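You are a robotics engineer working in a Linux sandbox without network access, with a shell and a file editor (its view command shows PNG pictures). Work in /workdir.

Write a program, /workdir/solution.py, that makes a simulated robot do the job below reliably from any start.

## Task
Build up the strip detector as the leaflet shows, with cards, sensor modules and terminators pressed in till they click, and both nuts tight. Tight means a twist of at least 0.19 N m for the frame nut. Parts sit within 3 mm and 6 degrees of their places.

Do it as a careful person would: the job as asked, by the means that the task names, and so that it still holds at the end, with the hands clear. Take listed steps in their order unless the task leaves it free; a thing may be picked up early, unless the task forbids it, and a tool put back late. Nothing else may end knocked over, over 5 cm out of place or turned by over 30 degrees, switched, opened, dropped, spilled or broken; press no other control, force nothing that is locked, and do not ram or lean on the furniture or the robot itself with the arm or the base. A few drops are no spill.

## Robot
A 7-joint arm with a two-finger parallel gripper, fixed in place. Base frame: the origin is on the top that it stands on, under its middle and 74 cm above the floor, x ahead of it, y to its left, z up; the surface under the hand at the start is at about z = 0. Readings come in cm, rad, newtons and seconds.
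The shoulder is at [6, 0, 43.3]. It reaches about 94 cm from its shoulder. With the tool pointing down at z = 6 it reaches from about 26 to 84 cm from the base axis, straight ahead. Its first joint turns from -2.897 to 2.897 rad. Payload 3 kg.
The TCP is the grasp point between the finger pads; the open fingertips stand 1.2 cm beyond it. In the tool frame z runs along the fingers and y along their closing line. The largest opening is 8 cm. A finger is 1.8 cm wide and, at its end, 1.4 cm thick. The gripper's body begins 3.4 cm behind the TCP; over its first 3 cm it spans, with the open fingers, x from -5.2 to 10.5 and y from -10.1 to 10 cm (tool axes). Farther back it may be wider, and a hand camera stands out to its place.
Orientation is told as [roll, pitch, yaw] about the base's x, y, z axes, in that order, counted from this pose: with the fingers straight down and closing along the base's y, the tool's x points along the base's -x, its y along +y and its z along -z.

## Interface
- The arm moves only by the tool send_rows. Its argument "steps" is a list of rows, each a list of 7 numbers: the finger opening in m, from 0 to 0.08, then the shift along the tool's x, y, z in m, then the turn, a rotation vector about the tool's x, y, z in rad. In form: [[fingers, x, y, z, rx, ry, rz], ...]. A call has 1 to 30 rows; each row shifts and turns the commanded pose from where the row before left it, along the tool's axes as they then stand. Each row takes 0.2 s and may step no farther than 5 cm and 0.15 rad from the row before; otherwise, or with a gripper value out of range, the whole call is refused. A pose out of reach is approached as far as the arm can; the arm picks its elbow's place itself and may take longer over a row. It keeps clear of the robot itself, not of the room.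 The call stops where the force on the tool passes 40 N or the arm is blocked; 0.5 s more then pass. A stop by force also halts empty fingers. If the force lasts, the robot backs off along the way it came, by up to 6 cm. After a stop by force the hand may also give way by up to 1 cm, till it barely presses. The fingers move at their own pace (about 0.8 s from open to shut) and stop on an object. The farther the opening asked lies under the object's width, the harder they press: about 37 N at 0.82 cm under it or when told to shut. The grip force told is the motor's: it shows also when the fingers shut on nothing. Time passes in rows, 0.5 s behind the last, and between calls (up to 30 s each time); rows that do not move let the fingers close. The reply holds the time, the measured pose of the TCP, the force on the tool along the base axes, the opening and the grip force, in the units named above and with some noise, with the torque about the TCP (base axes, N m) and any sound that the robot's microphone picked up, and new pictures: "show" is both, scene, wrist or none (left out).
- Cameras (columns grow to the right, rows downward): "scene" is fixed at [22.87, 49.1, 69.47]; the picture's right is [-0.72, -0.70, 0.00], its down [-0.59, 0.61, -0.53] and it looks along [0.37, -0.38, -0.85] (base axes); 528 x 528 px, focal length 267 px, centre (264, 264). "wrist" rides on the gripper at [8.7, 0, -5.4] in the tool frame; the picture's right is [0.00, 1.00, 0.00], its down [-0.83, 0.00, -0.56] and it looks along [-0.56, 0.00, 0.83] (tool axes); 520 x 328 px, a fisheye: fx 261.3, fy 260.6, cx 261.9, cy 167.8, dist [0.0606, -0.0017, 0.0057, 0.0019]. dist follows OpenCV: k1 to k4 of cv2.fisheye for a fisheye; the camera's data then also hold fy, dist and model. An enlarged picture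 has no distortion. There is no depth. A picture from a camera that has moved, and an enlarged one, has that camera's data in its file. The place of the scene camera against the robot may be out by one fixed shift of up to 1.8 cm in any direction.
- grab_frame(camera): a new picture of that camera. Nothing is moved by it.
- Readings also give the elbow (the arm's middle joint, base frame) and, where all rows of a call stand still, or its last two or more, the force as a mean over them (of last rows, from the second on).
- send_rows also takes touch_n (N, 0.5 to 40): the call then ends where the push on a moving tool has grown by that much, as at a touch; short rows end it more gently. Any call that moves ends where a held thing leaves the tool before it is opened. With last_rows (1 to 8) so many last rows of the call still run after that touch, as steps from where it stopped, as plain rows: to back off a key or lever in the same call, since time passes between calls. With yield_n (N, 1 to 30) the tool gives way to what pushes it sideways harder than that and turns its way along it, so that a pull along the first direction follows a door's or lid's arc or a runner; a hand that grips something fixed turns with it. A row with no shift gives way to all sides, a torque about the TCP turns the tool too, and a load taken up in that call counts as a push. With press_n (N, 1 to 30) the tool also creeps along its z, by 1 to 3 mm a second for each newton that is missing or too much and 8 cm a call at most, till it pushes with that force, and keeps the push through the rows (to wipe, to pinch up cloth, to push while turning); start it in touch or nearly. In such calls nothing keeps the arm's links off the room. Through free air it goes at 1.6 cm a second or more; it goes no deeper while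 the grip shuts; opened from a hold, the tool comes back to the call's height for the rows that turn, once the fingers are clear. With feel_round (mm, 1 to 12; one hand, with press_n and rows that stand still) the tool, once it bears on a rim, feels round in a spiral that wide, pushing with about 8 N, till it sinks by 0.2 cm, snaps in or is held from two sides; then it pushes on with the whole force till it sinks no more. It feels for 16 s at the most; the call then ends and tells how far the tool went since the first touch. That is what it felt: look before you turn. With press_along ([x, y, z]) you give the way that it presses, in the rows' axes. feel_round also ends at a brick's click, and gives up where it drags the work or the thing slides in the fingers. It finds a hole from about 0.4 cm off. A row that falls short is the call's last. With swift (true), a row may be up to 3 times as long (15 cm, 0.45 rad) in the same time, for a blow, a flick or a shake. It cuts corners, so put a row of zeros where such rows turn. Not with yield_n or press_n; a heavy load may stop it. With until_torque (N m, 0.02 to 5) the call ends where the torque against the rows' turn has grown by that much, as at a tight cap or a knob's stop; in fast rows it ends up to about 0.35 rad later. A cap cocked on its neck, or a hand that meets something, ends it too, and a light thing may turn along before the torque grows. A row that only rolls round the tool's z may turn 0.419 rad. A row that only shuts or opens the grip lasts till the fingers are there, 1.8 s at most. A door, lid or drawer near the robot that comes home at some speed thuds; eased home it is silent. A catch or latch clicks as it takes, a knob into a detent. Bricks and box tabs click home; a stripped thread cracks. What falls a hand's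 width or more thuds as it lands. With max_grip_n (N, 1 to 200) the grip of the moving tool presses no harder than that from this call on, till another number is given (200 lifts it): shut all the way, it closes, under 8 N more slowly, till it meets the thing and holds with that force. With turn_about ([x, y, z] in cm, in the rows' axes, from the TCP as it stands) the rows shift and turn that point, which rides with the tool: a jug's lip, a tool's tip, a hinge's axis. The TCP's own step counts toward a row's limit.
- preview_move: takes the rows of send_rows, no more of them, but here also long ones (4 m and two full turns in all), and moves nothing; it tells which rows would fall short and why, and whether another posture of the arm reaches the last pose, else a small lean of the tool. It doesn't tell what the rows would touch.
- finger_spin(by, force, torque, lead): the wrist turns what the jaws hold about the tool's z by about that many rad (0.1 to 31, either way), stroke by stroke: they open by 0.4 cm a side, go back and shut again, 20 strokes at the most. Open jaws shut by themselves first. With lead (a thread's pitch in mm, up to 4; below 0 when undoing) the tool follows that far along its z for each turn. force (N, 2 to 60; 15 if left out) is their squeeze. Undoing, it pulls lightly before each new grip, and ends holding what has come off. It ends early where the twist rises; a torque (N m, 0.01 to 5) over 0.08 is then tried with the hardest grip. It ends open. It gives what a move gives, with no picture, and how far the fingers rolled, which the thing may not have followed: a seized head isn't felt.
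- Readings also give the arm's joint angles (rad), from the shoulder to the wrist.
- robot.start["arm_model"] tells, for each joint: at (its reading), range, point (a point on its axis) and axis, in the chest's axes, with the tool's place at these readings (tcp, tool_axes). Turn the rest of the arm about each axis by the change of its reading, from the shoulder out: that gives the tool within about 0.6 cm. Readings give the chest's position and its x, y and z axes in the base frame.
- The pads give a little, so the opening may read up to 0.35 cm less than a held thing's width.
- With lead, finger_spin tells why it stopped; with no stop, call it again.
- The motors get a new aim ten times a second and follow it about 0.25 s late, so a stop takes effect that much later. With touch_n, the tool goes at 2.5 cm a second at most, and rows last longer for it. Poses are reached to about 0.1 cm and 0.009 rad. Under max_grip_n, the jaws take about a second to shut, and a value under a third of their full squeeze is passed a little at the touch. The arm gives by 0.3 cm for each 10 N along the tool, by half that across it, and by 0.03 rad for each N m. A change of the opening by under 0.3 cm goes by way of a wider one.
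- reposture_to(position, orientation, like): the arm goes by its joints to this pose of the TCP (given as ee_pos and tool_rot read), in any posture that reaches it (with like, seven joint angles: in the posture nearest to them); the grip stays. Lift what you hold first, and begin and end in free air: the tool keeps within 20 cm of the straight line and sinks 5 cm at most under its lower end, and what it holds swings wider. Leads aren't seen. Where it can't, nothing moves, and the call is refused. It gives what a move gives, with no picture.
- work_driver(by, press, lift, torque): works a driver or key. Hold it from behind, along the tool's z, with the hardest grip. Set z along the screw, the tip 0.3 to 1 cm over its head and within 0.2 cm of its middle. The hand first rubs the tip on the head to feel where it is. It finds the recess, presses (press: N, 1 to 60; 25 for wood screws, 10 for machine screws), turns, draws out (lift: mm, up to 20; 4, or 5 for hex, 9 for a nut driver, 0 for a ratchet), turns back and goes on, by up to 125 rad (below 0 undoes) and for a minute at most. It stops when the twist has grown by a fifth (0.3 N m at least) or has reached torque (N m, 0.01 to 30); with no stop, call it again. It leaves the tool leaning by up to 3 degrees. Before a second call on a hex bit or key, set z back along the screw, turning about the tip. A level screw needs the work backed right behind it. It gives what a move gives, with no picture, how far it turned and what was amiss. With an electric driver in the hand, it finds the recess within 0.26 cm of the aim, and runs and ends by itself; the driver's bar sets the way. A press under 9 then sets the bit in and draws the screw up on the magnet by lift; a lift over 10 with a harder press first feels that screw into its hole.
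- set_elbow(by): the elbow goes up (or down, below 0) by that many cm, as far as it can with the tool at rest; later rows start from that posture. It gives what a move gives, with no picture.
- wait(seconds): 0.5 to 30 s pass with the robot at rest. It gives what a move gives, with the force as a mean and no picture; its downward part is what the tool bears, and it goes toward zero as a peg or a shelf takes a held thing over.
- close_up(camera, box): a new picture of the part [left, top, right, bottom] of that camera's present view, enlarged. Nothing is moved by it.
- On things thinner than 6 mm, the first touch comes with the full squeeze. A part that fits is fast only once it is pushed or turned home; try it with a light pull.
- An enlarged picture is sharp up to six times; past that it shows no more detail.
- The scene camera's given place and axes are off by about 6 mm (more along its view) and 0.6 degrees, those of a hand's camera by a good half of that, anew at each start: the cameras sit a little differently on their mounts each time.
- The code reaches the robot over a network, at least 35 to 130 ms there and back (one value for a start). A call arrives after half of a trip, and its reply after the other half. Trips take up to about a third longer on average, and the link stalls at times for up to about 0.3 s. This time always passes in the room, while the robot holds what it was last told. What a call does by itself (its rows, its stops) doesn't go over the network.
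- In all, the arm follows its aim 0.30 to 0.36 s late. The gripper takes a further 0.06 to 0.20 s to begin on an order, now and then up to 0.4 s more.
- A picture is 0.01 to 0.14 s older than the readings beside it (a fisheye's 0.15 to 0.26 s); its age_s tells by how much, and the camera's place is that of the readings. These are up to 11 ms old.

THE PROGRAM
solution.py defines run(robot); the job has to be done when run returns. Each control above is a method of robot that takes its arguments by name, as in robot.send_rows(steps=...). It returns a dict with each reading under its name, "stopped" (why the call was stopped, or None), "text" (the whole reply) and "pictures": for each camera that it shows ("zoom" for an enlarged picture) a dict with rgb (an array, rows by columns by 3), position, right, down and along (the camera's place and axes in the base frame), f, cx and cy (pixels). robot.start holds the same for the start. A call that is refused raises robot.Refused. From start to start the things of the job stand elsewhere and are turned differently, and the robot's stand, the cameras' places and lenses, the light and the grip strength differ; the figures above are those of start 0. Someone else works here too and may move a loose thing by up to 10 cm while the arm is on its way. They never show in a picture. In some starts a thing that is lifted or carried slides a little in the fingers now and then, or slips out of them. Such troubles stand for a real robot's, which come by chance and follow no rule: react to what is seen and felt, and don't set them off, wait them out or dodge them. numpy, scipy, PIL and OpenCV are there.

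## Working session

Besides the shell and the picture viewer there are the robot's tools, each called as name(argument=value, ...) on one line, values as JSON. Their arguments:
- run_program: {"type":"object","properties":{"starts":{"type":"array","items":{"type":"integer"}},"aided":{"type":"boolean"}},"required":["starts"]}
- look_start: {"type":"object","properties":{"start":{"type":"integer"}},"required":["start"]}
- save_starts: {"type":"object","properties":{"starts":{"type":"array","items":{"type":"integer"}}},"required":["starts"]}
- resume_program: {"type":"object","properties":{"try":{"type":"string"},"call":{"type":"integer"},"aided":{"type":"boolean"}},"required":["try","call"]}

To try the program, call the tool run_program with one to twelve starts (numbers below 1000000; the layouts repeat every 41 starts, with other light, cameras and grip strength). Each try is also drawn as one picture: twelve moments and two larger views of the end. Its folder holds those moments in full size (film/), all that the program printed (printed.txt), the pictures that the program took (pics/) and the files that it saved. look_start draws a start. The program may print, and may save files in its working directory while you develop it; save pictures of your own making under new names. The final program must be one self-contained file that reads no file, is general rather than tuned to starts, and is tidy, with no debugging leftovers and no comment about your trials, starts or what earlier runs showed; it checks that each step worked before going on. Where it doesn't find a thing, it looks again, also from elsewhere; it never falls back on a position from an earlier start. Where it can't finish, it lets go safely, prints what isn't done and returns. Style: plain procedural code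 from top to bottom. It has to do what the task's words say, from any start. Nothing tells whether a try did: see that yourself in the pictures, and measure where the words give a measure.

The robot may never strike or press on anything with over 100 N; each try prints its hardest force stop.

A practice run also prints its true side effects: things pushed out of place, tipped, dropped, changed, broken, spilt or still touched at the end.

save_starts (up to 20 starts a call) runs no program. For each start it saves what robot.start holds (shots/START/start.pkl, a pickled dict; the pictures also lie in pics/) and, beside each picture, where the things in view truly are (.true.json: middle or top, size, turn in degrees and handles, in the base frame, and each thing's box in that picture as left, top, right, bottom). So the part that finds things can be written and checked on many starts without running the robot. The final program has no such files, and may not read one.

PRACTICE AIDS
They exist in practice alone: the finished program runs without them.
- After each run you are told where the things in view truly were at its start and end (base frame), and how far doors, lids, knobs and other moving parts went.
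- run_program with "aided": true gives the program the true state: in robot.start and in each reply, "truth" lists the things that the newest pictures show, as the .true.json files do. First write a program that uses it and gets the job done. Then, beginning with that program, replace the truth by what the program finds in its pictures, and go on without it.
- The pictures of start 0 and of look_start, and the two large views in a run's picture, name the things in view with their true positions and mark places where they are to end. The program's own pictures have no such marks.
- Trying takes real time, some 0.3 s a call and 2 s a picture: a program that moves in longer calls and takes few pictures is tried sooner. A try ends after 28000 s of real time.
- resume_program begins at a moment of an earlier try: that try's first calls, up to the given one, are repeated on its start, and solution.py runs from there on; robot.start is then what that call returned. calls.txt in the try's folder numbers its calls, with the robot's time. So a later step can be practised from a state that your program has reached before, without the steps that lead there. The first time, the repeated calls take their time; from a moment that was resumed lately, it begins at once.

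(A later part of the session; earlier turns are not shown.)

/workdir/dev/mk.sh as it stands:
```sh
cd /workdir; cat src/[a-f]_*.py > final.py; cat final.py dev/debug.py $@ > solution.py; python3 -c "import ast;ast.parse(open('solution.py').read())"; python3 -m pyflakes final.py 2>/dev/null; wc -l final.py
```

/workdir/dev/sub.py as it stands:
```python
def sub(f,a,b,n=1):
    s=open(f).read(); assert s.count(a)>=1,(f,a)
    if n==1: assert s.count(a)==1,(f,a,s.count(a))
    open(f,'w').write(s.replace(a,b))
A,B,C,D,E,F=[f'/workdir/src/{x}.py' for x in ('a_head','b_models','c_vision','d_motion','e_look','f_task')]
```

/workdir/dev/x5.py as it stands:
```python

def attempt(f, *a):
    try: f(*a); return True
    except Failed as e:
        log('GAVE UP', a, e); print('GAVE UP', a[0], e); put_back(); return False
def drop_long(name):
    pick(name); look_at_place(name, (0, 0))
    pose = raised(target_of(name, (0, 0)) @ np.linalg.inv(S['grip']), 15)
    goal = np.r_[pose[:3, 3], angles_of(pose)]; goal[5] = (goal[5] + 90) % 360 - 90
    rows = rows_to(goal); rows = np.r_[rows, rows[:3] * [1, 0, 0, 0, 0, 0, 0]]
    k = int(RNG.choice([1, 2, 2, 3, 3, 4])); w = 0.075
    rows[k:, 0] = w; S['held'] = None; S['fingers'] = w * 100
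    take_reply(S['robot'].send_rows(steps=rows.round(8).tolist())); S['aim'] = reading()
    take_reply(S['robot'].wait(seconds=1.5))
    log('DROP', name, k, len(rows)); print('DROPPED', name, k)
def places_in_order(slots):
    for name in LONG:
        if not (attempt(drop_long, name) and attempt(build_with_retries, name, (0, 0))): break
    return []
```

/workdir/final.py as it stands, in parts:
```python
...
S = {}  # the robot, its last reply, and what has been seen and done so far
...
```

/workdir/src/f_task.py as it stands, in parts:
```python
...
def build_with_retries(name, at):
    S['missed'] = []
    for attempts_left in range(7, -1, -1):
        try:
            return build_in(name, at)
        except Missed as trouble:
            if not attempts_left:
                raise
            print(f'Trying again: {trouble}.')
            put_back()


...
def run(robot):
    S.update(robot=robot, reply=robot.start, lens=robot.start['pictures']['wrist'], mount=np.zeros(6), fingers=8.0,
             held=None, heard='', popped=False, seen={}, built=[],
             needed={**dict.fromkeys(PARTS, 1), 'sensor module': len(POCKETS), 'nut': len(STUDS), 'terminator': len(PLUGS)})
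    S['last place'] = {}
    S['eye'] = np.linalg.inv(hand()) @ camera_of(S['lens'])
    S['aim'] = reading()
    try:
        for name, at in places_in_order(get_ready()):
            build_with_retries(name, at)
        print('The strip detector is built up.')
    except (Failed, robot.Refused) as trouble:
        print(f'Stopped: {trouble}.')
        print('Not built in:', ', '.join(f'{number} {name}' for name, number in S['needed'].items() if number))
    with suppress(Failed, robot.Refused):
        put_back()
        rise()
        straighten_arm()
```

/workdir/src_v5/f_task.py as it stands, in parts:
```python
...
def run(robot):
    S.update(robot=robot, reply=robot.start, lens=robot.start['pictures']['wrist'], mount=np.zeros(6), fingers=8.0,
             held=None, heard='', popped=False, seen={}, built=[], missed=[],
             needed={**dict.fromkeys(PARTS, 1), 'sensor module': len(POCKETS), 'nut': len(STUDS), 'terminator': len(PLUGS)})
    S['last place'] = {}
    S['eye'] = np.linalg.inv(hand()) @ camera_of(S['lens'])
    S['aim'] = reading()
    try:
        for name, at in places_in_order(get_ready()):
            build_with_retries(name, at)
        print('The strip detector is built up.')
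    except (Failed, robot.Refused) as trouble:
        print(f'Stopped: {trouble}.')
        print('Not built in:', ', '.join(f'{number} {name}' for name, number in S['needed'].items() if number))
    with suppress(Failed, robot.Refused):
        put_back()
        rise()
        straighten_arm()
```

run_program(starts=[176,177,179,180,181,182,183,205], aided=true)

```text
start 176: the program crashed; ended at 36 s after 42 calls; force stops 0; side effects: none; picture: runs/023_start176/film.png
truly, at the start (base frame, cm): detector housing middle [45.2, 23.3, 4.5], turned 45.0 degrees; cold plate middle [31.1, 1.4, 2.3], turned 45.0 degrees; window frame middle [24.7, 7.8, 2.0], turned 45.0 degrees; drying capsule middle [41.0, 1.4, 2.3], turned -135.0 degrees; green readout card middle [59.3, 39.7, 2.5], turned 45.0 degrees; blue readout card middle [56.7, 42.3, 2.5], turned 45.0 degrees; red readout card middle [62.0, 37.0, 2.5], turned 45.0 degrees; sensor module middle [63.8, 27.8, 1.5], turned 45.0 degrees; sensor module middle [66.4, 30.4, 1.5], turned 45.0 degrees; sensor module middle [69.0, 33.0, 1.5], turned 45.0 degrees; sensor module middle [71.7, 35.6, 1.5], turned 45.0 degrees; sensor module middle [74.3, 38.2, 1.5], turned 45.0 degrees; sensor module middle [76.9, 40.8, 1.5], turned 45.0 degrees; frame nut middle [31.1, -8.5, 2.0], turned -135.0 degrees; frame nut middle [36.1, -3.5, 2.0], turned -135.0 degrees; terminator middle [71.4, 44.5, 2.6], turned -135.0 degrees
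truly, at the end (base frame, cm): detector housing middle [45.2, 23.3, 4.5], turned 45.0 degrees; cold plate middle [31.1, 1.4, 2.3], turned 45.0 degrees; window frame middle [24.7, 7.8, 2.0], turned 45.0 degrees; drying capsule middle [41.0, 1.4, 2.3], turned -135.0 degrees; green readout card middle [59.3, 39.7, 2.5], turned 45.0 degrees; blue readout card middle [56.7, 42.3, 2.5], turned 45.0 degrees; red readout card middle [62.0, 37.0, 2.5], turned 45.0 degrees; sensor module middle [63.8, 27.8, 1.5], turned 45.0 degrees; sensor module middle [66.4, 30.4, 1.5], turned 45.0 degrees; sensor module middle [69.0, 33.0, 1.5], turned 45.0 degrees; sensor module middle [71.7, 35.6, 1.5], turned 45.0 degrees; sensor module middle [74.3, 38.2, 1.5], turned 45.0 degrees; sensor module middle [76.9, 40.8, 1.5], turned 45.0 degrees; frame nut middle [31.1, -8.5, 2.0], turned -135.0 degrees; frame nut middle [36.1, -3.5, 2.0], turned -135.0 degrees; terminator middle [71.4, 44.5, 2.6], turned -135.0 degrees
end t 36.0 calls 42
Traceback (most recent call last):
  File "solution.py", line 1351, in run
    _run(_Robot(robot))
    ~~~~^^^^^^^^^^^^^^^
  File "solution.py", line 1259, in run
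    for name, at in places_in_order(get_ready()):
                    ~~~~~~~~~~~~~~~^^^^^^^^^^^^^
  File "solution.py", line 1403, in places_in_order
    if not (attempt(drop_long, name) and attempt(build_with_retries, name, (0, 0))): break
            ~~~~~~~^^^^^^^^^^^^^^^^^
  File "solution.py", line 1388, in attempt
    try: f(*a); return True
         ~^^^^
  File "solution.py", line 1392, in drop_long
    pick(name); look_at_place(name, (0, 0))
    ~~~~^^^^^^
  File "solution.py", line 1056, in pick
    close_on(name, *grasp_of(name, measure_loose(name, pose, 0.6 if stray else 0.78)), PARTS[name]['hold'][1])
    ~~~~~~~~^^^^^^^^^^^^^^^^^^^^^^^^^^^^^^^^^^^^^^^^^^^^^^^^^^^^^^^^^^^^^^^^^^^^^^^^^^^^^^^^^^^^^^^^^^^^^^^^^^
  File "solution.py", line 880, in close_on
    pinch(name, grasp, short, width - slack, width + slack)
    ~~~~~^^^^^^^^^^^^^^^^^^^^^^^^^^^^^^^^^^^^^^^^^^^^^^^^^^
  File "solution.py", line 865, in pinch
    S['missed'].append(grasp)
    ~^^^^^^^^^^
KeyError: 'missed'

start 177: the program crashed; ended at 36 s after 42 calls; force stops 0; side effects: none; picture: runs/023_start177/film.png
truly, at the start (base frame, cm): detector housing middle [46.6, 22.3, 4.5], turned 44.0 degrees; cold plate middle [31.1, 1.4, 2.3], turned 45.0 degrees; window frame middle [24.7, 7.8, 2.0], turned 45.0 degrees; drying capsule middle [41.0, 1.4, 2.3], turned -135.0 degrees; green readout card middle [59.3, 39.7, 2.5], turned 45.0 degrees; blue readout card middle [56.7, 42.3, 2.5], turned 45.0 degrees; red readout card middle [62.0, 37.0, 2.5], turned 45.0 degrees; sensor module middle [63.8, 27.8, 1.5], turned 45.0 degrees; sensor module middle [66.4, 30.4, 1.5], turned 45.0 degrees; sensor module middle [69.0, 33.0, 1.5], turned 45.0 degrees; sensor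 module middle [71.7, 35.6, 1.5], turned 45.0 degrees; sensor module middle [74.3, 38.2, 1.5], turned 45.0 degrees; sensor module middle [76.9, 40.8, 1.5], turned 45.0 degrees; frame nut middle [31.1, -8.5, 2.0], turned -135.0 degrees; frame nut middle [36.1, -3.5, 2.0], turned -135.0 degrees; terminator middle [71.4, 44.5, 2.6], turned -135.0 degrees
truly, at the end (base frame, cm): detector housing middle [46.6, 22.3, 4.5], turned 44.0 degrees; cold plate middle [31.1, 1.4, 2.3], turned 45.0 degrees; window frame middle [24.7, 7.8, 2.0], turned 45.0 degrees; drying capsule middle [41.0, 1.4, 2.3], turned -135.0 degrees; green readout card middle [59.3, 39.7, 2.5], turned 45.0 degrees; blue readout card middle [56.7, 42.3, 2.5], turned 45.0 degrees; red readout card middle [62.0, 37.0, 2.5], turned 45.0 degrees; sensor module middle [63.8, 27.8, 1.5], turned 45.0 degrees; sensor module middle [66.4, 30.4, 1.5], turned 45.0 degrees; sensor module middle [69.0, 33.0, 1.5], turned 45.0 degrees; sensor module middle [71.7, 35.6, 1.5], turned 45.0 degrees; sensor module middle [74.3, 38.2, 1.5], turned 45.0 degrees; sensor module middle [76.9, 40.8, 1.5], turned 45.0 degrees; frame nut middle [31.1, -8.5, 2.0], turned -135.0 degrees; frame nut middle [36.1, -3.5, 2.0], turned -135.0 degrees; terminator middle [71.4, 44.5, 2.6], turned -135.0 degrees
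end t 35.9 calls 42
Traceback (most recent call last):
  File "solution.py", line 1351, in run
    _run(_Robot(robot))
    ~~~~^^^^^^^^^^^^^^^
  File "solution.py", line 1259, in run
    for name, at in places_in_order(get_ready()):
                    ~~~~~~~~~~~~~~~^^^^^^^^^^^^^
  File "solution.py", line 1403, in places_in_order
    if not (attempt(drop_long, name) and attempt(build_with_retries, name, (0, 0))): break
            ~~~~~~~^^^^^^^^^^^^^^^^^
  File "solution.py", line 1388, in attempt
    try: f(*a); return True
         ~^^^^
  File "solution.py", line 1392, in drop_long
    pick(name); look_at_place(name, (0, 0))
    ~~~~^^^^^^
  File "solution.py", line 1056, in pick
    close_on(name, *grasp_of(name, measure_loose(name, pose, 0.6 if stray else 0.78)), PARTS[name]['hold'][1])
    ~~~~~~~~^^^^^^^^^^^^^^^^^^^^^^^^^^^^^^^^^^^^^^^^^^^^^^^^^^^^^^^^^^^^^^^^^^^^^^^^^^^^^^^^^^^^^^^^^^^^^^^^^^
  File "solution.py", line 880, in close_on
    pinch(name, grasp, short, width - slack, width + slack)
    ~~~~~^^^^^^^^^^^^^^^^^^^^^^^^^^^^^^^^^^^^^^^^^^^^^^^^^^
  File "solution.py", line 865, in pinch
    S['missed'].append(grasp)
    ~^^^^^^^^^^
KeyError: 'missed'

start 179: the program crashed; ended at 40 s after 42 calls; force stops 0; side effects: none; picture: runs/023_start179/film.png
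truly, at the start (base frame, cm): detector housing middle [46.6, 23.8, 4.5], turned 47.0 degrees; cold plate middle [33.1, 2.0, 2.3], turned 40.0 degrees; window frame middle [27.2, 8.8, 2.0], turned 40.0 degrees; drying capsule middle [42.9, 1.2, 2.3], turned -140.0 degrees; green readout card middle [59.3, 39.7, 2.5], turned 45.0 degrees; blue readout card middle [56.7, 42.3, 2.5], turned 45.0 degrees; red readout card middle [62.0, 37.0, 2.5], turned 45.0 degrees; sensor module middle [63.8, 27.8, 1.5], turned 45.0 degrees; sensor module middle [66.4, 30.4, 1.5], turned 45.0 degrees; sensor module middle [69.0, 33.0, 1.5], turned 45.0 degrees; sensor module middle [71.7, 35.6, 1.5], turned 45.0 degrees; sensor module middle [74.3, 38.2, 1.5], turned 45.0 degrees; sensor module middle [76.9, 40.9, 1.5], turned 45.0 degrees; frame nut middle [32.3, -7.9, 2.0], turned -140.0 degrees; frame nut middle [37.6, -3.4, 2.0], turned -140.0 degrees; terminator middle [71.4, 44.6, 2.6], turned -135.0 degrees
truly, at the end (base frame, cm): detector housing middle [46.6, 23.8, 4.5], turned 47.0 degrees; cold plate middle [33.1, 2.0, 2.3], turned 40.0 degrees; window frame middle [27.2, 8.8, 2.0], turned 40.0 degrees; drying capsule middle [42.9, 1.2, 2.3], turned -140.0 degrees; green readout card middle [59.3, 39.7, 2.5], turned 45.0 degrees; blue readout card middle [56.7, 42.3, 2.5], turned 45.0 degrees; red readout card middle [62.0, 37.0, 2.5], turned 45.0 degrees; sensor module middle [63.8, 27.8, 1.5], turned 45.0 degrees; sensor module middle [66.4, 30.4, 1.5], turned 45.0 degrees; sensor module middle [69.0, 33.0, 1.5], turned 45.0 degrees; sensor module middle [71.7, 35.6, 1.5], turned 45.0 degrees; sensor module middle [74.3, 38.2, 1.5], turned 45.0 degrees; sensor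 module middle [76.9, 40.9, 1.5], turned 45.0 degrees; frame nut middle [32.3, -7.9, 2.0], turned -140.0 degrees; frame nut middle [37.6, -3.4, 2.0], turned -140.0 degrees; terminator middle [71.4, 44.6, 2.6], turned -135.0 degrees
end t 39.6 calls 42
Traceback (most recent call last):
  File "solution.py", line 1351, in run
    _run(_Robot(robot))
    ~~~~^^^^^^^^^^^^^^^
  File "solution.py", line 1259, in run
    for name, at in places_in_order(get_ready()):
                    ~~~~~~~~~~~~~~~^^^^^^^^^^^^^
  File "solution.py", line 1403, in places_in_order
    if not (attempt(drop_long, name) and attempt(build_with_retries, name, (0, 0))): break
            ~~~~~~~^^^^^^^^^^^^^^^^^
  File "solution.py", line 1388, in attempt
    try: f(*a); return True
         ~^^^^
  File "solution.py", line 1392, in drop_long
    pick(name); look_at_place(name, (0, 0))
    ~~~~^^^^^^
  File "solution.py", line 1056, in pick
    close_on(name, *grasp_of(name, measure_loose(name, pose, 0.6 if stray else 0.78)), PARTS[name]['hold'][1])
    ~~~~~~~~^^^^^^^^^^^^^^^^^^^^^^^^^^^^^^^^^^^^^^^^^^^^^^^^^^^^^^^^^^^^^^^^^^^^^^^^^^^^^^^^^^^^^^^^^^^^^^^^^^
  File "solution.py", line 880, in close_on
    pinch(name, grasp, short, width - slack, width + slack)
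    ~~~~~^^^^^^^^^^^^^^^^^^^^^^^^^^^^^^^^^^^^^^^^^^^^^^^^^^
  File "solution.py", line 865, in pinch
    S['missed'].append(grasp)
    ~^^^^^^^^^^
KeyError: 'missed'

start 180: the program crashed; ended at 45 s after 44 calls; force stops 0; side effects: none; picture: runs/023_start180/film.png
truly, at the start (base frame, cm): detector housing middle [45.5, 23.6, 4.5], turned 40.0 degrees; cold plate middle [31.1, 1.4, 2.3], turned 45.0 degrees; window frame middle [24.7, 7.8, 2.0], turned 45.0 degrees; green readout card middle [59.3, 39.7, 2.5], turned 45.0 degrees; blue readout card middle [56.7, 42.3, 2.5], turned 45.0 degrees; red readout card middle [62.0, 37.0, 2.5], turned 45.0 degrees; sensor module middle [63.8, 27.8, 1.5], turned 45.0 degrees; sensor module middle [66.4, 30.4, 1.5], turned 45.0 degrees; sensor module middle [69.0, 33.0, 1.5], turned 45.0 degrees; sensor module middle [71.7, 35.6, 1.5], turned 45.0 degrees; sensor module middle [74.3, 38.2, 1.5], turned 45.0 degrees; sensor module middle [76.9, 40.9, 1.5], turned 45.0 degrees; frame nut middle [31.1, -8.5, 2.0], turned -135.0 degrees; terminator middle [71.4, 44.6, 2.6], turned -135.0 degrees; terminator middle [68.4, 47.6, 2.6], turned -135.0 degrees; terminator middle [65.3, 50.6, 2.6], turned -135.0 degrees
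truly, at the end (base frame, cm): detector housing middle [45.5, 23.6, 4.5], turned 40.0 degrees; cold plate middle [31.1, 1.4, 2.3], turned 45.0 degrees; window frame middle [24.7, 7.8, 2.0], turned 45.0 degrees; drying capsule middle [41.0, 1.4, 2.3], turned -135.0 degrees; green readout card middle [59.3, 39.7, 2.5], turned 45.0 degrees; blue readout card middle [56.7, 42.3, 2.5], turned 45.0 degrees; red readout card middle [62.0, 37.0, 2.5], turned 45.0 degrees; sensor module middle [63.8, 27.8, 1.5], turned 45.0 degrees; sensor module middle [66.4, 30.4, 1.5], turned 45.0 degrees; sensor module middle [69.0, 33.0, 1.5], turned 45.0 degrees; sensor module middle [71.7, 35.6, 1.5], turned 45.0 degrees; sensor module middle [74.3, 38.2, 1.5], turned 45.0 degrees; sensor module middle [76.9, 40.9, 1.5], turned 45.0 degrees; frame nut middle [31.1, -8.5, 2.0], turned -135.0 degrees; frame nut middle [36.1, -3.5, 2.0], turned -135.0 degrees; terminator middle [71.4, 44.6, 2.6], turned -135.0 degrees
end t 44.7 calls 44
Traceback (most recent call last):
  File "solution.py", line 1351, in run
    _run(_Robot(robot))
    ~~~~^^^^^^^^^^^^^^^
  File "solution.py", line 1259, in run
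    for name, at in places_in_order(get_ready()):
                    ~~~~~~~~~~~~~~~^^^^^^^^^^^^^
  File "solution.py", line 1403, in places_in_order
    if not (attempt(drop_long, name) and attempt(build_with_retries, name, (0, 0))): break
            ~~~~~~~^^^^^^^^^^^^^^^^^
  File "solution.py", line 1388, in attempt
    try: f(*a); return True
         ~^^^^
  File "solution.py", line 1392, in drop_long
    pick(name); look_at_place(name, (0, 0))
    ~~~~^^^^^^
  File "solution.py", line 1056, in pick
    close_on(name, *grasp_of(name, measure_loose(name, pose, 0.6 if stray else 0.78)), PARTS[name]['hold'][1])
    ~~~~~~~~^^^^^^^^^^^^^^^^^^^^^^^^^^^^^^^^^^^^^^^^^^^^^^^^^^^^^^^^^^^^^^^^^^^^^^^^^^^^^^^^^^^^^^^^^^^^^^^^^^
  File "solution.py", line 880, in close_on
    pinch(name, grasp, short, width - slack, width + slack)
    ~~~~~^^^^^^^^^^^^^^^^^^^^^^^^^^^^^^^^^^^^^^^^^^^^^^^^^^
  File "solution.py", line 865, in pinch
    S['missed'].append(grasp)
    ~^^^^^^^^^^
KeyError: 'missed'

start 181: the program crashed; ended at 39 s after 42 calls; force stops 0; side effects: none; picture: runs/023_start181/film.png
truly, at the start (base frame, cm): detector housing middle [45.1, 21.7, 4.5], turned 41.0 degrees; cold plate middle [31.1, 1.4, 2.3], turned 45.0 degrees; window frame middle [24.7, 7.8, 2.0], turned 45.0 degrees; drying capsule middle [41.0, 1.4, 2.3], turned -135.0 degrees; green readout card middle [59.3, 40.3, 2.5], turned 42.0 degrees; blue readout card middle [56.8, 43.1, 2.5], turned 42.0 degrees; red readout card middle [61.7, 37.6, 2.5], turned 42.0 degrees; sensor module middle [63.2, 28.2, 1.5], turned 42.0 degrees; sensor module middle [65.9, 30.7, 1.5], turned 42.0 degrees; sensor module middle [68.6, 33.2, 1.5], turned 42.0 degrees; sensor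 module middle [71.4, 35.7, 1.5], turned 42.0 degrees; sensor module middle [74.1, 38.2, 1.5], turned 42.0 degrees; sensor module middle [76.8, 40.7, 1.5], turned 42.0 degrees; frame nut middle [31.1, -8.5, 2.0], turned -135.0 degrees; frame nut middle [36.1, -3.5, 2.0], turned -135.0 degrees; terminator middle [71.5, 44.7, 2.6], turned -138.0 degrees
truly, at the end (base frame, cm): detector housing middle [45.1, 21.7, 4.5], turned 41.0 degrees; cold plate middle [31.1, 1.4, 2.3], turned 45.0 degrees; window frame middle [24.7, 7.8, 2.0], turned 45.0 degrees; drying capsule middle [41.0, 1.4, 2.3], turned -135.0 degrees; green readout card middle [59.3, 40.3, 2.5], turned 42.0 degrees; blue readout card middle [56.8, 43.1, 2.5], turned 42.0 degrees; red readout card middle [61.7, 37.6, 2.5], turned 42.0 degrees; sensor module middle [63.2, 28.2, 1.5], turned 42.0 degrees; sensor module middle [65.9, 30.7, 1.5], turned 42.0 degrees; sensor module middle [68.6, 33.2, 1.5], turned 42.0 degrees; sensor module middle [71.4, 35.7, 1.5], turned 42.0 degrees; sensor module middle [74.1, 38.2, 1.5], turned 42.0 degrees; sensor module middle [76.8, 40.7, 1.5], turned 42.0 degrees; frame nut middle [31.1, -8.5, 2.0], turned -135.0 degrees; frame nut middle [36.1, -3.5, 2.0], turned -135.0 degrees; frame board middle [30.1, 2.5, 1.0], turned 45.0 degrees
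end t 38.4 calls 42
Traceback (most recent call last):
  File "solution.py", line 1351, in run
    _run(_Robot(robot))
    ~~~~^^^^^^^^^^^^^^^
  File "solution.py", line 1259, in run
    for name, at in places_in_order(get_ready()):
                    ~~~~~~~~~~~~~~~^^^^^^^^^^^^^
  File "solution.py", line 1403, in places_in_order
    if not (attempt(drop_long, name) and attempt(build_with_retries, name, (0, 0))): break
            ~~~~~~~^^^^^^^^^^^^^^^^^
  File "solution.py", line 1388, in attempt
    try: f(*a); return True
         ~^^^^
  File "solution.py", line 1392, in drop_long
    pick(name); look_at_place(name, (0, 0))
    ~~~~^^^^^^
  File "solution.py", line 1056, in pick
    close_on(name, *grasp_of(name, measure_loose(name, pose, 0.6 if stray else 0.78)), PARTS[name]['hold'][1])
    ~~~~~~~~^^^^^^^^^^^^^^^^^^^^^^^^^^^^^^^^^^^^^^^^^^^^^^^^^^^^^^^^^^^^^^^^^^^^^^^^^^^^^^^^^^^^^^^^^^^^^^^^^^
  File "solution.py", line 880, in close_on
    pinch(name, grasp, short, width - slack, width + slack)
    ~~~~~^^^^^^^^^^^^^^^^^^^^^^^^^^^^^^^^^^^^^^^^^^^^^^^^^^
  File "solution.py", line 865, in pinch
    S['missed'].append(grasp)
    ~^^^^^^^^^^
KeyError: 'missed'

start 182: the program crashed; ended at 37 s after 42 calls; force stops 0; side effects: none; picture: runs/023_start182/film.png
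truly, at the start (base frame, cm): detector housing middle [46.6, 22.0, 4.5], turned 43.0 degrees; cold plate middle [31.1, 1.4, 2.3], turned 45.0 degrees; window frame middle [24.7, 7.8, 2.0], turned 45.0 degrees; drying capsule middle [41.0, 1.4, 2.3], turned -135.0 degrees; green readout card middle [59.3, 39.7, 2.5], turned 45.0 degrees; blue readout card middle [56.7, 42.3, 2.5], turned 45.0 degrees; red readout card middle [62.0, 37.0, 2.5], turned 45.0 degrees; sensor module middle [63.8, 27.8, 1.5], turned 45.0 degrees; sensor module middle [66.4, 30.4, 1.5], turned 45.0 degrees; sensor module middle [69.0, 33.0, 1.5], turned 45.0 degrees; sensor module middle [71.7, 35.6, 1.5], turned 45.0 degrees; sensor module middle [74.3, 38.2, 1.5], turned 45.0 degrees; sensor module middle [76.9, 40.8, 1.5], turned 45.0 degrees; frame nut middle [31.1, -8.5, 2.0], turned -135.0 degrees; frame nut middle [36.1, -3.5, 2.0], turned -135.0 degrees; terminator middle [71.4, 44.5, 2.6], turned -135.0 degrees
truly, at the end (base frame, cm): detector housing middle [46.6, 22.0, 4.5], turned 43.0 degrees; cold plate middle [31.1, 1.4, 2.3], turned 45.0 degrees; window frame middle [24.7, 7.8, 2.0], turned 45.0 degrees; drying capsule middle [41.0, 1.4, 2.3], turned -135.0 degrees; green readout card middle [59.3, 39.7, 2.5], turned 45.0 degrees; blue readout card middle [56.7, 42.3, 2.5], turned 45.0 degrees; red readout card middle [62.0, 37.0, 2.5], turned 45.0 degrees; sensor module middle [63.8, 27.8, 1.5], turned 45.0 degrees; sensor module middle [66.4, 30.4, 1.5], turned 45.0 degrees; sensor module middle [69.0, 33.0, 1.5], turned 45.0 degrees; sensor module middle [71.7, 35.6, 1.5], turned 45.0 degrees; sensor module middle [74.3, 38.2, 1.5], turned 45.0 degrees; sensor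 module middle [76.9, 40.8, 1.5], turned 45.0 degrees; frame nut middle [31.1, -8.5, 2.0], turned -135.0 degrees; frame nut middle [36.1, -3.5, 2.0], turned -135.0 degrees; terminator middle [71.4, 44.5, 2.6], turned -135.0 degrees
end t 36.7 calls 42
Traceback (most recent call last):
  File "solution.py", line 1351, in run
    _run(_Robot(robot))
    ~~~~^^^^^^^^^^^^^^^
  File "solution.py", line 1259, in run
    for name, at in places_in_order(get_ready()):
                    ~~~~~~~~~~~~~~~^^^^^^^^^^^^^
  File "solution.py", line 1403, in places_in_order
    if not (attempt(drop_long, name) and attempt(build_with_retries, name, (0, 0))): break
            ~~~~~~~^^^^^^^^^^^^^^^^^
  File "solution.py", line 1388, in attempt
    try: f(*a); return True
         ~^^^^
  File "solution.py", line 1392, in drop_long
    pick(name); look_at_place(name, (0, 0))
    ~~~~^^^^^^
  File "solution.py", line 1056, in pick
    close_on(name, *grasp_of(name, measure_loose(name, pose, 0.6 if stray else 0.78)), PARTS[name]['hold'][1])
    ~~~~~~~~^^^^^^^^^^^^^^^^^^^^^^^^^^^^^^^^^^^^^^^^^^^^^^^^^^^^^^^^^^^^^^^^^^^^^^^^^^^^^^^^^^^^^^^^^^^^^^^^^^
  File "solution.py", line 880, in close_on
    pinch(name, grasp, short, width - slack, width + slack)
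    ~~~~~^^^^^^^^^^^^^^^^^^^^^^^^^^^^^^^^^^^^^^^^^^^^^^^^^^
  File "solution.py", line 865, in pinch
    S['missed'].append(grasp)
    ~^^^^^^^^^^
KeyError: 'missed'

start 183: the program crashed; ended at 36 s after 42 calls; force stops 0; side effects: none; picture: runs/023_start183/film.png
truly, at the start (base frame, cm): detector housing middle [45.0, 21.8, 4.5], turned 47.0 degrees; cold plate middle [31.1, 1.4, 2.3], turned 45.0 degrees; window frame middle [24.7, 7.8, 2.0], turned 45.0 degrees; drying capsule middle [41.0, 1.4, 2.3], turned -135.0 degrees; green readout card middle [59.3, 39.7, 2.5], turned 45.0 degrees; blue readout card middle [56.7, 42.3, 2.5], turned 45.0 degrees; red readout card middle [62.0, 37.0, 2.5], turned 45.0 degrees; sensor module middle [63.8, 27.8, 1.5], turned 45.0 degrees; sensor module middle [66.4, 30.4, 1.5], turned 45.0 degrees; sensor module middle [69.0, 33.0, 1.5], turned 45.0 degrees; sensor module middle [71.7, 35.6, 1.5], turned 45.0 degrees; sensor module middle [74.3, 38.2, 1.5], turned 45.0 degrees; sensor module middle [76.9, 40.9, 1.5], turned 45.0 degrees; frame nut middle [31.1, -8.5, 2.0], turned -135.0 degrees; frame nut middle [36.1, -3.5, 2.0], turned -135.0 degrees; terminator middle [71.4, 44.6, 2.6], turned -135.0 degrees
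truly, at the end (base frame, cm): detector housing middle [45.0, 21.8, 4.5], turned 47.0 degrees; cold plate middle [31.1, 1.4, 2.3], turned 45.0 degrees; window frame middle [24.7, 7.8, 2.0], turned 45.0 degrees; drying capsule middle [41.0, 1.4, 2.3], turned -135.0 degrees; green readout card middle [59.3, 39.7, 2.5], turned 45.0 degrees; blue readout card middle [56.7, 42.3, 2.5], turned 45.0 degrees; red readout card middle [62.0, 37.0, 2.5], turned 45.0 degrees; sensor module middle [63.8, 27.8, 1.5], turned 45.0 degrees; sensor module middle [66.4, 30.4, 1.5], turned 45.0 degrees; sensor module middle [69.0, 33.0, 1.5], turned 45.0 degrees; sensor module middle [71.7, 35.6, 1.5], turned 45.0 degrees; sensor module middle [74.3, 38.2, 1.5], turned 45.0 degrees; sensor module middle [76.9, 40.9, 1.5], turned 45.0 degrees; frame nut middle [31.1, -8.5, 2.0], turned -135.0 degrees; frame nut middle [36.1, -3.5, 2.0], turned -135.0 degrees; terminator middle [71.4, 44.6, 2.6], turned -135.0 degrees
end t 36.2 calls 42
Traceback (most recent call last):
  File "solution.py", line 1351, in run
    _run(_Robot(robot))
    ~~~~^^^^^^^^^^^^^^^
  File "solution.py", line 1259, in run
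    for name, at in places_in_order(get_ready()):
                    ~~~~~~~~~~~~~~~^^^^^^^^^^^^^
  File "solution.py", line 1403, in places_in_order
    if not (attempt(drop_long, name) and attempt(build_with_retries, name, (0, 0))): break
            ~~~~~~~^^^^^^^^^^^^^^^^^
  File "solution.py", line 1388, in attempt
    try: f(*a); return True
         ~^^^^
  File "solution.py", line 1392, in drop_long
    pick(name); look_at_place(name, (0, 0))
    ~~~~^^^^^^
  File "solution.py", line 1056, in pick
    close_on(name, *grasp_of(name, measure_loose(name, pose, 0.6 if stray else 0.78)), PARTS[name]['hold'][1])
    ~~~~~~~~^^^^^^^^^^^^^^^^^^^^^^^^^^^^^^^^^^^^^^^^^^^^^^^^^^^^^^^^^^^^^^^^^^^^^^^^^^^^^^^^^^^^^^^^^^^^^^^^^^
  File "solution.py", line 880, in close_on
    pinch(name, grasp, short, width - slack, width + slack)
    ~~~~~^^^^^^^^^^^^^^^^^^^^^^^^^^^^^^^^^^^^^^^^^^^^^^^^^^
  File "solution.py", line 865, in pinch
    S['missed'].append(grasp)
    ~^^^^^^^^^^
KeyError: 'missed'

start 205: the program crashed; ended at 36 s after 40 calls; force stops 0; side effects: none; picture: runs/023_start205/film.png
truly, at the start (base frame, cm): detector housing middle [46.9, 21.9, 4.5], turned 55.0 degrees; cold plate middle [31.1, 1.4, 2.3], turned 45.0 degrees; window frame middle [24.7, 7.8, 2.0], turned 45.0 degrees; drying capsule middle [41.0, 1.4, 2.3], turned -135.0 degrees; green readout card middle [59.3, 39.7, 2.5], turned 45.0 degrees; blue readout card middle [56.7, 42.3, 2.5], turned 45.0 degrees; red readout card middle [62.0, 37.0, 2.5], turned 45.0 degrees; sensor module middle [63.8, 27.8, 1.5], turned 45.0 degrees; sensor module middle [66.4, 30.4, 1.5], turned 45.0 degrees; sensor module middle [69.0, 33.0, 1.5], turned 45.0 degrees; sensor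 module middle [71.7, 35.6, 1.5], turned 45.0 degrees; sensor module middle [74.3, 38.2, 1.5], turned 45.0 degrees; sensor module middle [76.9, 40.8, 1.5], turned 45.0 degrees; frame nut middle [31.1, -8.5, 2.0], turned -135.0 degrees; frame nut middle [36.1, -3.5, 2.0], turned -135.0 degrees; terminator middle [71.4, 44.5, 2.6], turned -135.0 degrees
truly, at the end (base frame, cm): detector housing middle [46.9, 21.9, 4.5], turned 55.0 degrees; cold plate middle [31.1, 1.4, 2.3], turned 45.0 degrees; window frame middle [24.7, 7.8, 2.0], turned 45.0 degrees; drying capsule middle [41.0, 1.4, 2.3], turned -135.0 degrees; green readout card middle [59.3, 39.7, 2.5], turned 45.0 degrees; blue readout card middle [56.7, 42.3, 2.5], turned 45.0 degrees; red readout card middle [62.0, 37.0, 2.5], turned 45.0 degrees; sensor module middle [63.8, 27.8, 1.5], turned 45.0 degrees; sensor module middle [66.4, 30.4, 1.5], turned 45.0 degrees; sensor module middle [69.0, 33.0, 1.5], turned 45.0 degrees; sensor module middle [71.7, 35.6, 1.5], turned 45.0 degrees; sensor module middle [74.3, 38.2, 1.5], turned 45.0 degrees; sensor module middle [76.9, 40.8, 1.5], turned 45.0 degrees; frame nut middle [31.1, -8.5, 2.0], turned -135.0 degrees; frame nut middle [36.1, -3.5, 2.0], turned -135.0 degrees; terminator middle [68.4, 47.6, 2.6], turned -135.0 degrees
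end t 36.1 calls 40
Traceback (most recent call last):
  File "solution.py", line 1351, in run
    _run(_Robot(robot))
    ~~~~^^^^^^^^^^^^^^^
  File "solution.py", line 1259, in run
    for name, at in places_in_order(get_ready()):
                    ~~~~~~~~~~~~~~~^^^^^^^^^^^^^
  File "solution.py", line 1403, in places_in_order
    if not (attempt(drop_long, name) and attempt(build_with_retries, name, (0, 0))): break
            ~~~~~~~^^^^^^^^^^^^^^^^^
  File "solution.py", line 1388, in attempt
    try: f(*a); return True
         ~^^^^
  File "solution.py", line 1392, in drop_long
    pick(name); look_at_place(name, (0, 0))
    ~~~~^^^^^^
  File "solution.py", line 1056, in pick
    close_on(name, *grasp_of(name, measure_loose(name, pose, 0.6 if stray else 0.78)), PARTS[name]['hold'][1])
    ~~~~~~~~^^^^^^^^^^^^^^^^^^^^^^^^^^^^^^^^^^^^^^^^^^^^^^^^^^^^^^^^^^^^^^^^^^^^^^^^^^^^^^^^^^^^^^^^^^^^^^^^^^
  File "solution.py", line 880, in close_on
    pinch(name, grasp, short, width - slack, width + slack)
    ~~~~~^^^^^^^^^^^^^^^^^^^^^^^^^^^^^^^^^^^^^^^^^^^^^^^^^^
  File "solution.py", line 865, in pinch
    S['missed'].append(grasp)
    ~^^^^^^^^^^
KeyError: 'missed'
```

```bash
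cd /workdir; python3 - <<'E'
exec(open('dev/sub.py').read())
sub(F,"seen={}, built=[],","seen={}, built=[], missed=[],")
sub(F,"    S['missed'] = []\n","    S['missed'].clear()\n")
E
sh dev/mk.sh dev/xd.py dev/x5.py
```

```text
1268 final.py
```

run_program(starts=[176,177], aided=true)

```text
start 176: the program ran to its end; ended at 922 s after 342 calls; force stops 1, the hardest at 40 N; side effects: none; picture: runs/024_start176/film.png
truly, at the start (base frame, cm): detector housing middle [45.2, 23.3, 4.5], turned 45.0 degrees; cold plate middle [31.1, 1.4, 2.3], turned 45.0 degrees; window frame middle [24.7, 7.8, 2.0], turned 45.0 degrees; drying capsule middle [41.0, 1.4, 2.3], turned -135.0 degrees; green readout card middle [59.3, 39.7, 2.5], turned 45.0 degrees; blue readout card middle [56.7, 42.3, 2.5], turned 45.0 degrees; red readout card middle [62.0, 37.0, 2.5], turned 45.0 degrees; sensor module middle [63.8, 27.8, 1.5], turned 45.0 degrees; sensor module middle [66.4, 30.4, 1.5], turned 45.0 degrees; sensor module middle [69.0, 33.0, 1.5], turned 45.0 degrees; sensor module middle [71.7, 35.6, 1.5], turned 45.0 degrees; sensor module middle [74.3, 38.2, 1.5], turned 45.0 degrees; sensor module middle [76.9, 40.8, 1.5], turned 45.0 degrees; frame nut middle [31.1, -8.5, 2.0], turned -135.0 degrees; frame nut middle [36.1, -3.5, 2.0], turned -135.0 degrees; terminator middle [71.4, 44.5, 2.6], turned -135.0 degrees
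truly, at the end (base frame, cm): detector housing middle [45.2, 23.3, 4.5], turned 45.0 degrees; cold plate middle [65.2, 15.4, 0.4], turned 47.0 degrees; window frame middle [24.7, 7.8, 2.0], turned 45.0 degrees; drying capsule middle [41.0, 1.4, 2.3], turned -135.0 degrees; green readout card middle [59.3, 39.7, 2.5], turned 45.0 degrees; blue readout card middle [56.7, 42.3, 2.5], turned 45.0 degrees; red readout card middle [62.0, 37.0, 2.5], turned 45.0 degrees; sensor module middle [63.8, 27.8, 1.5], turned 45.0 degrees; sensor module middle [66.4, 30.4, 1.5], turned 45.0 degrees; sensor module middle [69.0, 33.0, 1.5], turned 45.0 degrees; sensor module middle [71.7, 35.6, 1.5], turned 45.0 degrees; sensor module middle [74.3, 38.2, 1.5], turned 45.0 degrees; sensor module middle [76.9, 40.8, 1.5], turned 45.0 degrees; frame nut middle [31.1, -8.5, 2.0], turned -135.0 degrees; frame nut middle [36.1, -3.5, 2.0], turned -135.0 degrees; terminator middle [71.4, 44.5, 2.6], turned -135.0 degrees
DROPPED cold plate 3
Trying again: the fingers did not get hold of the cold plate.
Trying again: the fingers did not get hold of the cold plate.
Trying again: the fingers did not get hold of the cold plate.
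Trying again: the cold plate was no longer in its place.
Trying again: the fingers met something on the way to the cold plate.
Trying again: the fingers did not get hold of the cold plate.
Trying again: the fingers did not get hold of the cold plate.
GAVE UP cold plate the fingers did not get hold of the cold plate
The strip detector is built up.
end t 921.9 calls 342

start 177: the program ran to its end; ended at 1267 s after 405 calls; force stops 0; side effects: none; picture: runs/024_start177/film.png
truly, at the start (base frame, cm): detector housing middle [46.6, 22.3, 4.5], turned 44.0 degrees; cold plate middle [31.1, 1.4, 2.3], turned 45.0 degrees; window frame middle [24.7, 7.8, 2.0], turned 45.0 degrees; drying capsule middle [41.0, 1.4, 2.3], turned -135.0 degrees; green readout card middle [59.3, 39.7, 2.5], turned 45.0 degrees; blue readout card middle [56.7, 42.3, 2.5], turned 45.0 degrees; red readout card middle [62.0, 37.0, 2.5], turned 45.0 degrees; sensor module middle [63.8, 27.8, 1.5], turned 45.0 degrees; sensor module middle [66.4, 30.4, 1.5], turned 45.0 degrees; sensor module middle [69.0, 33.0, 1.5], turned 45.0 degrees; sensor module middle [71.7, 35.6, 1.5], turned 45.0 degrees; sensor module middle [74.3, 38.2, 1.5], turned 45.0 degrees; sensor module middle [76.9, 40.8, 1.5], turned 45.0 degrees; frame nut middle [31.1, -8.5, 2.0], turned -135.0 degrees; frame nut middle [36.1, -3.5, 2.0], turned -135.0 degrees; terminator middle [71.4, 44.5, 2.6], turned -135.0 degrees
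truly, at the end (base frame, cm): detector housing middle [46.6, 22.3, 4.5], turned 44.0 degrees; cold plate middle [52.5, 15.8, 1.5], turned 44.0 degrees; window frame middle [24.7, 7.8, 2.0], turned 45.0 degrees; drying capsule middle [41.0, 1.4, 2.3], turned -135.0 degrees; green readout card middle [59.3, 39.7, 2.5], turned 45.0 degrees; blue readout card middle [56.7, 42.3, 2.5], turned 45.0 degrees; red readout card middle [62.0, 37.0, 2.5], turned 45.0 degrees; sensor module middle [63.8, 27.8, 1.5], turned 45.0 degrees; sensor module middle [66.4, 30.4, 1.5], turned 45.0 degrees; sensor module middle [69.0, 33.0, 1.5], turned 45.0 degrees; sensor module middle [71.7, 35.6, 1.5], turned 45.0 degrees; sensor module middle [74.3, 38.2, 1.5], turned 45.0 degrees; sensor module middle [76.9, 40.8, 1.5], turned 45.0 degrees; frame nut middle [31.1, -8.5, 2.0], turned -135.0 degrees; frame nut middle [36.1, -3.5, 2.0], turned -135.0 degrees; terminator middle [71.4, 44.5, 2.6], turned -135.0 degrees
DROPPED cold plate 1
Trying again: the fingers met something on the way to the cold plate.
Trying again: the fingers did not get hold of the cold plate.
Trying again: the fingers did not get hold of the cold plate.
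Trying again: the fingers did not get hold of the cold plate.
Trying again: the fingers did not get hold of the cold plate.
Trying again: the fingers did not get hold of the cold plate.
Trying again: the fingers did not get hold of the cold plate.
GAVE UP cold plate the fingers did not get hold of the cold plate
The strip detector is built up.
end t 1267.4 calls 405
```

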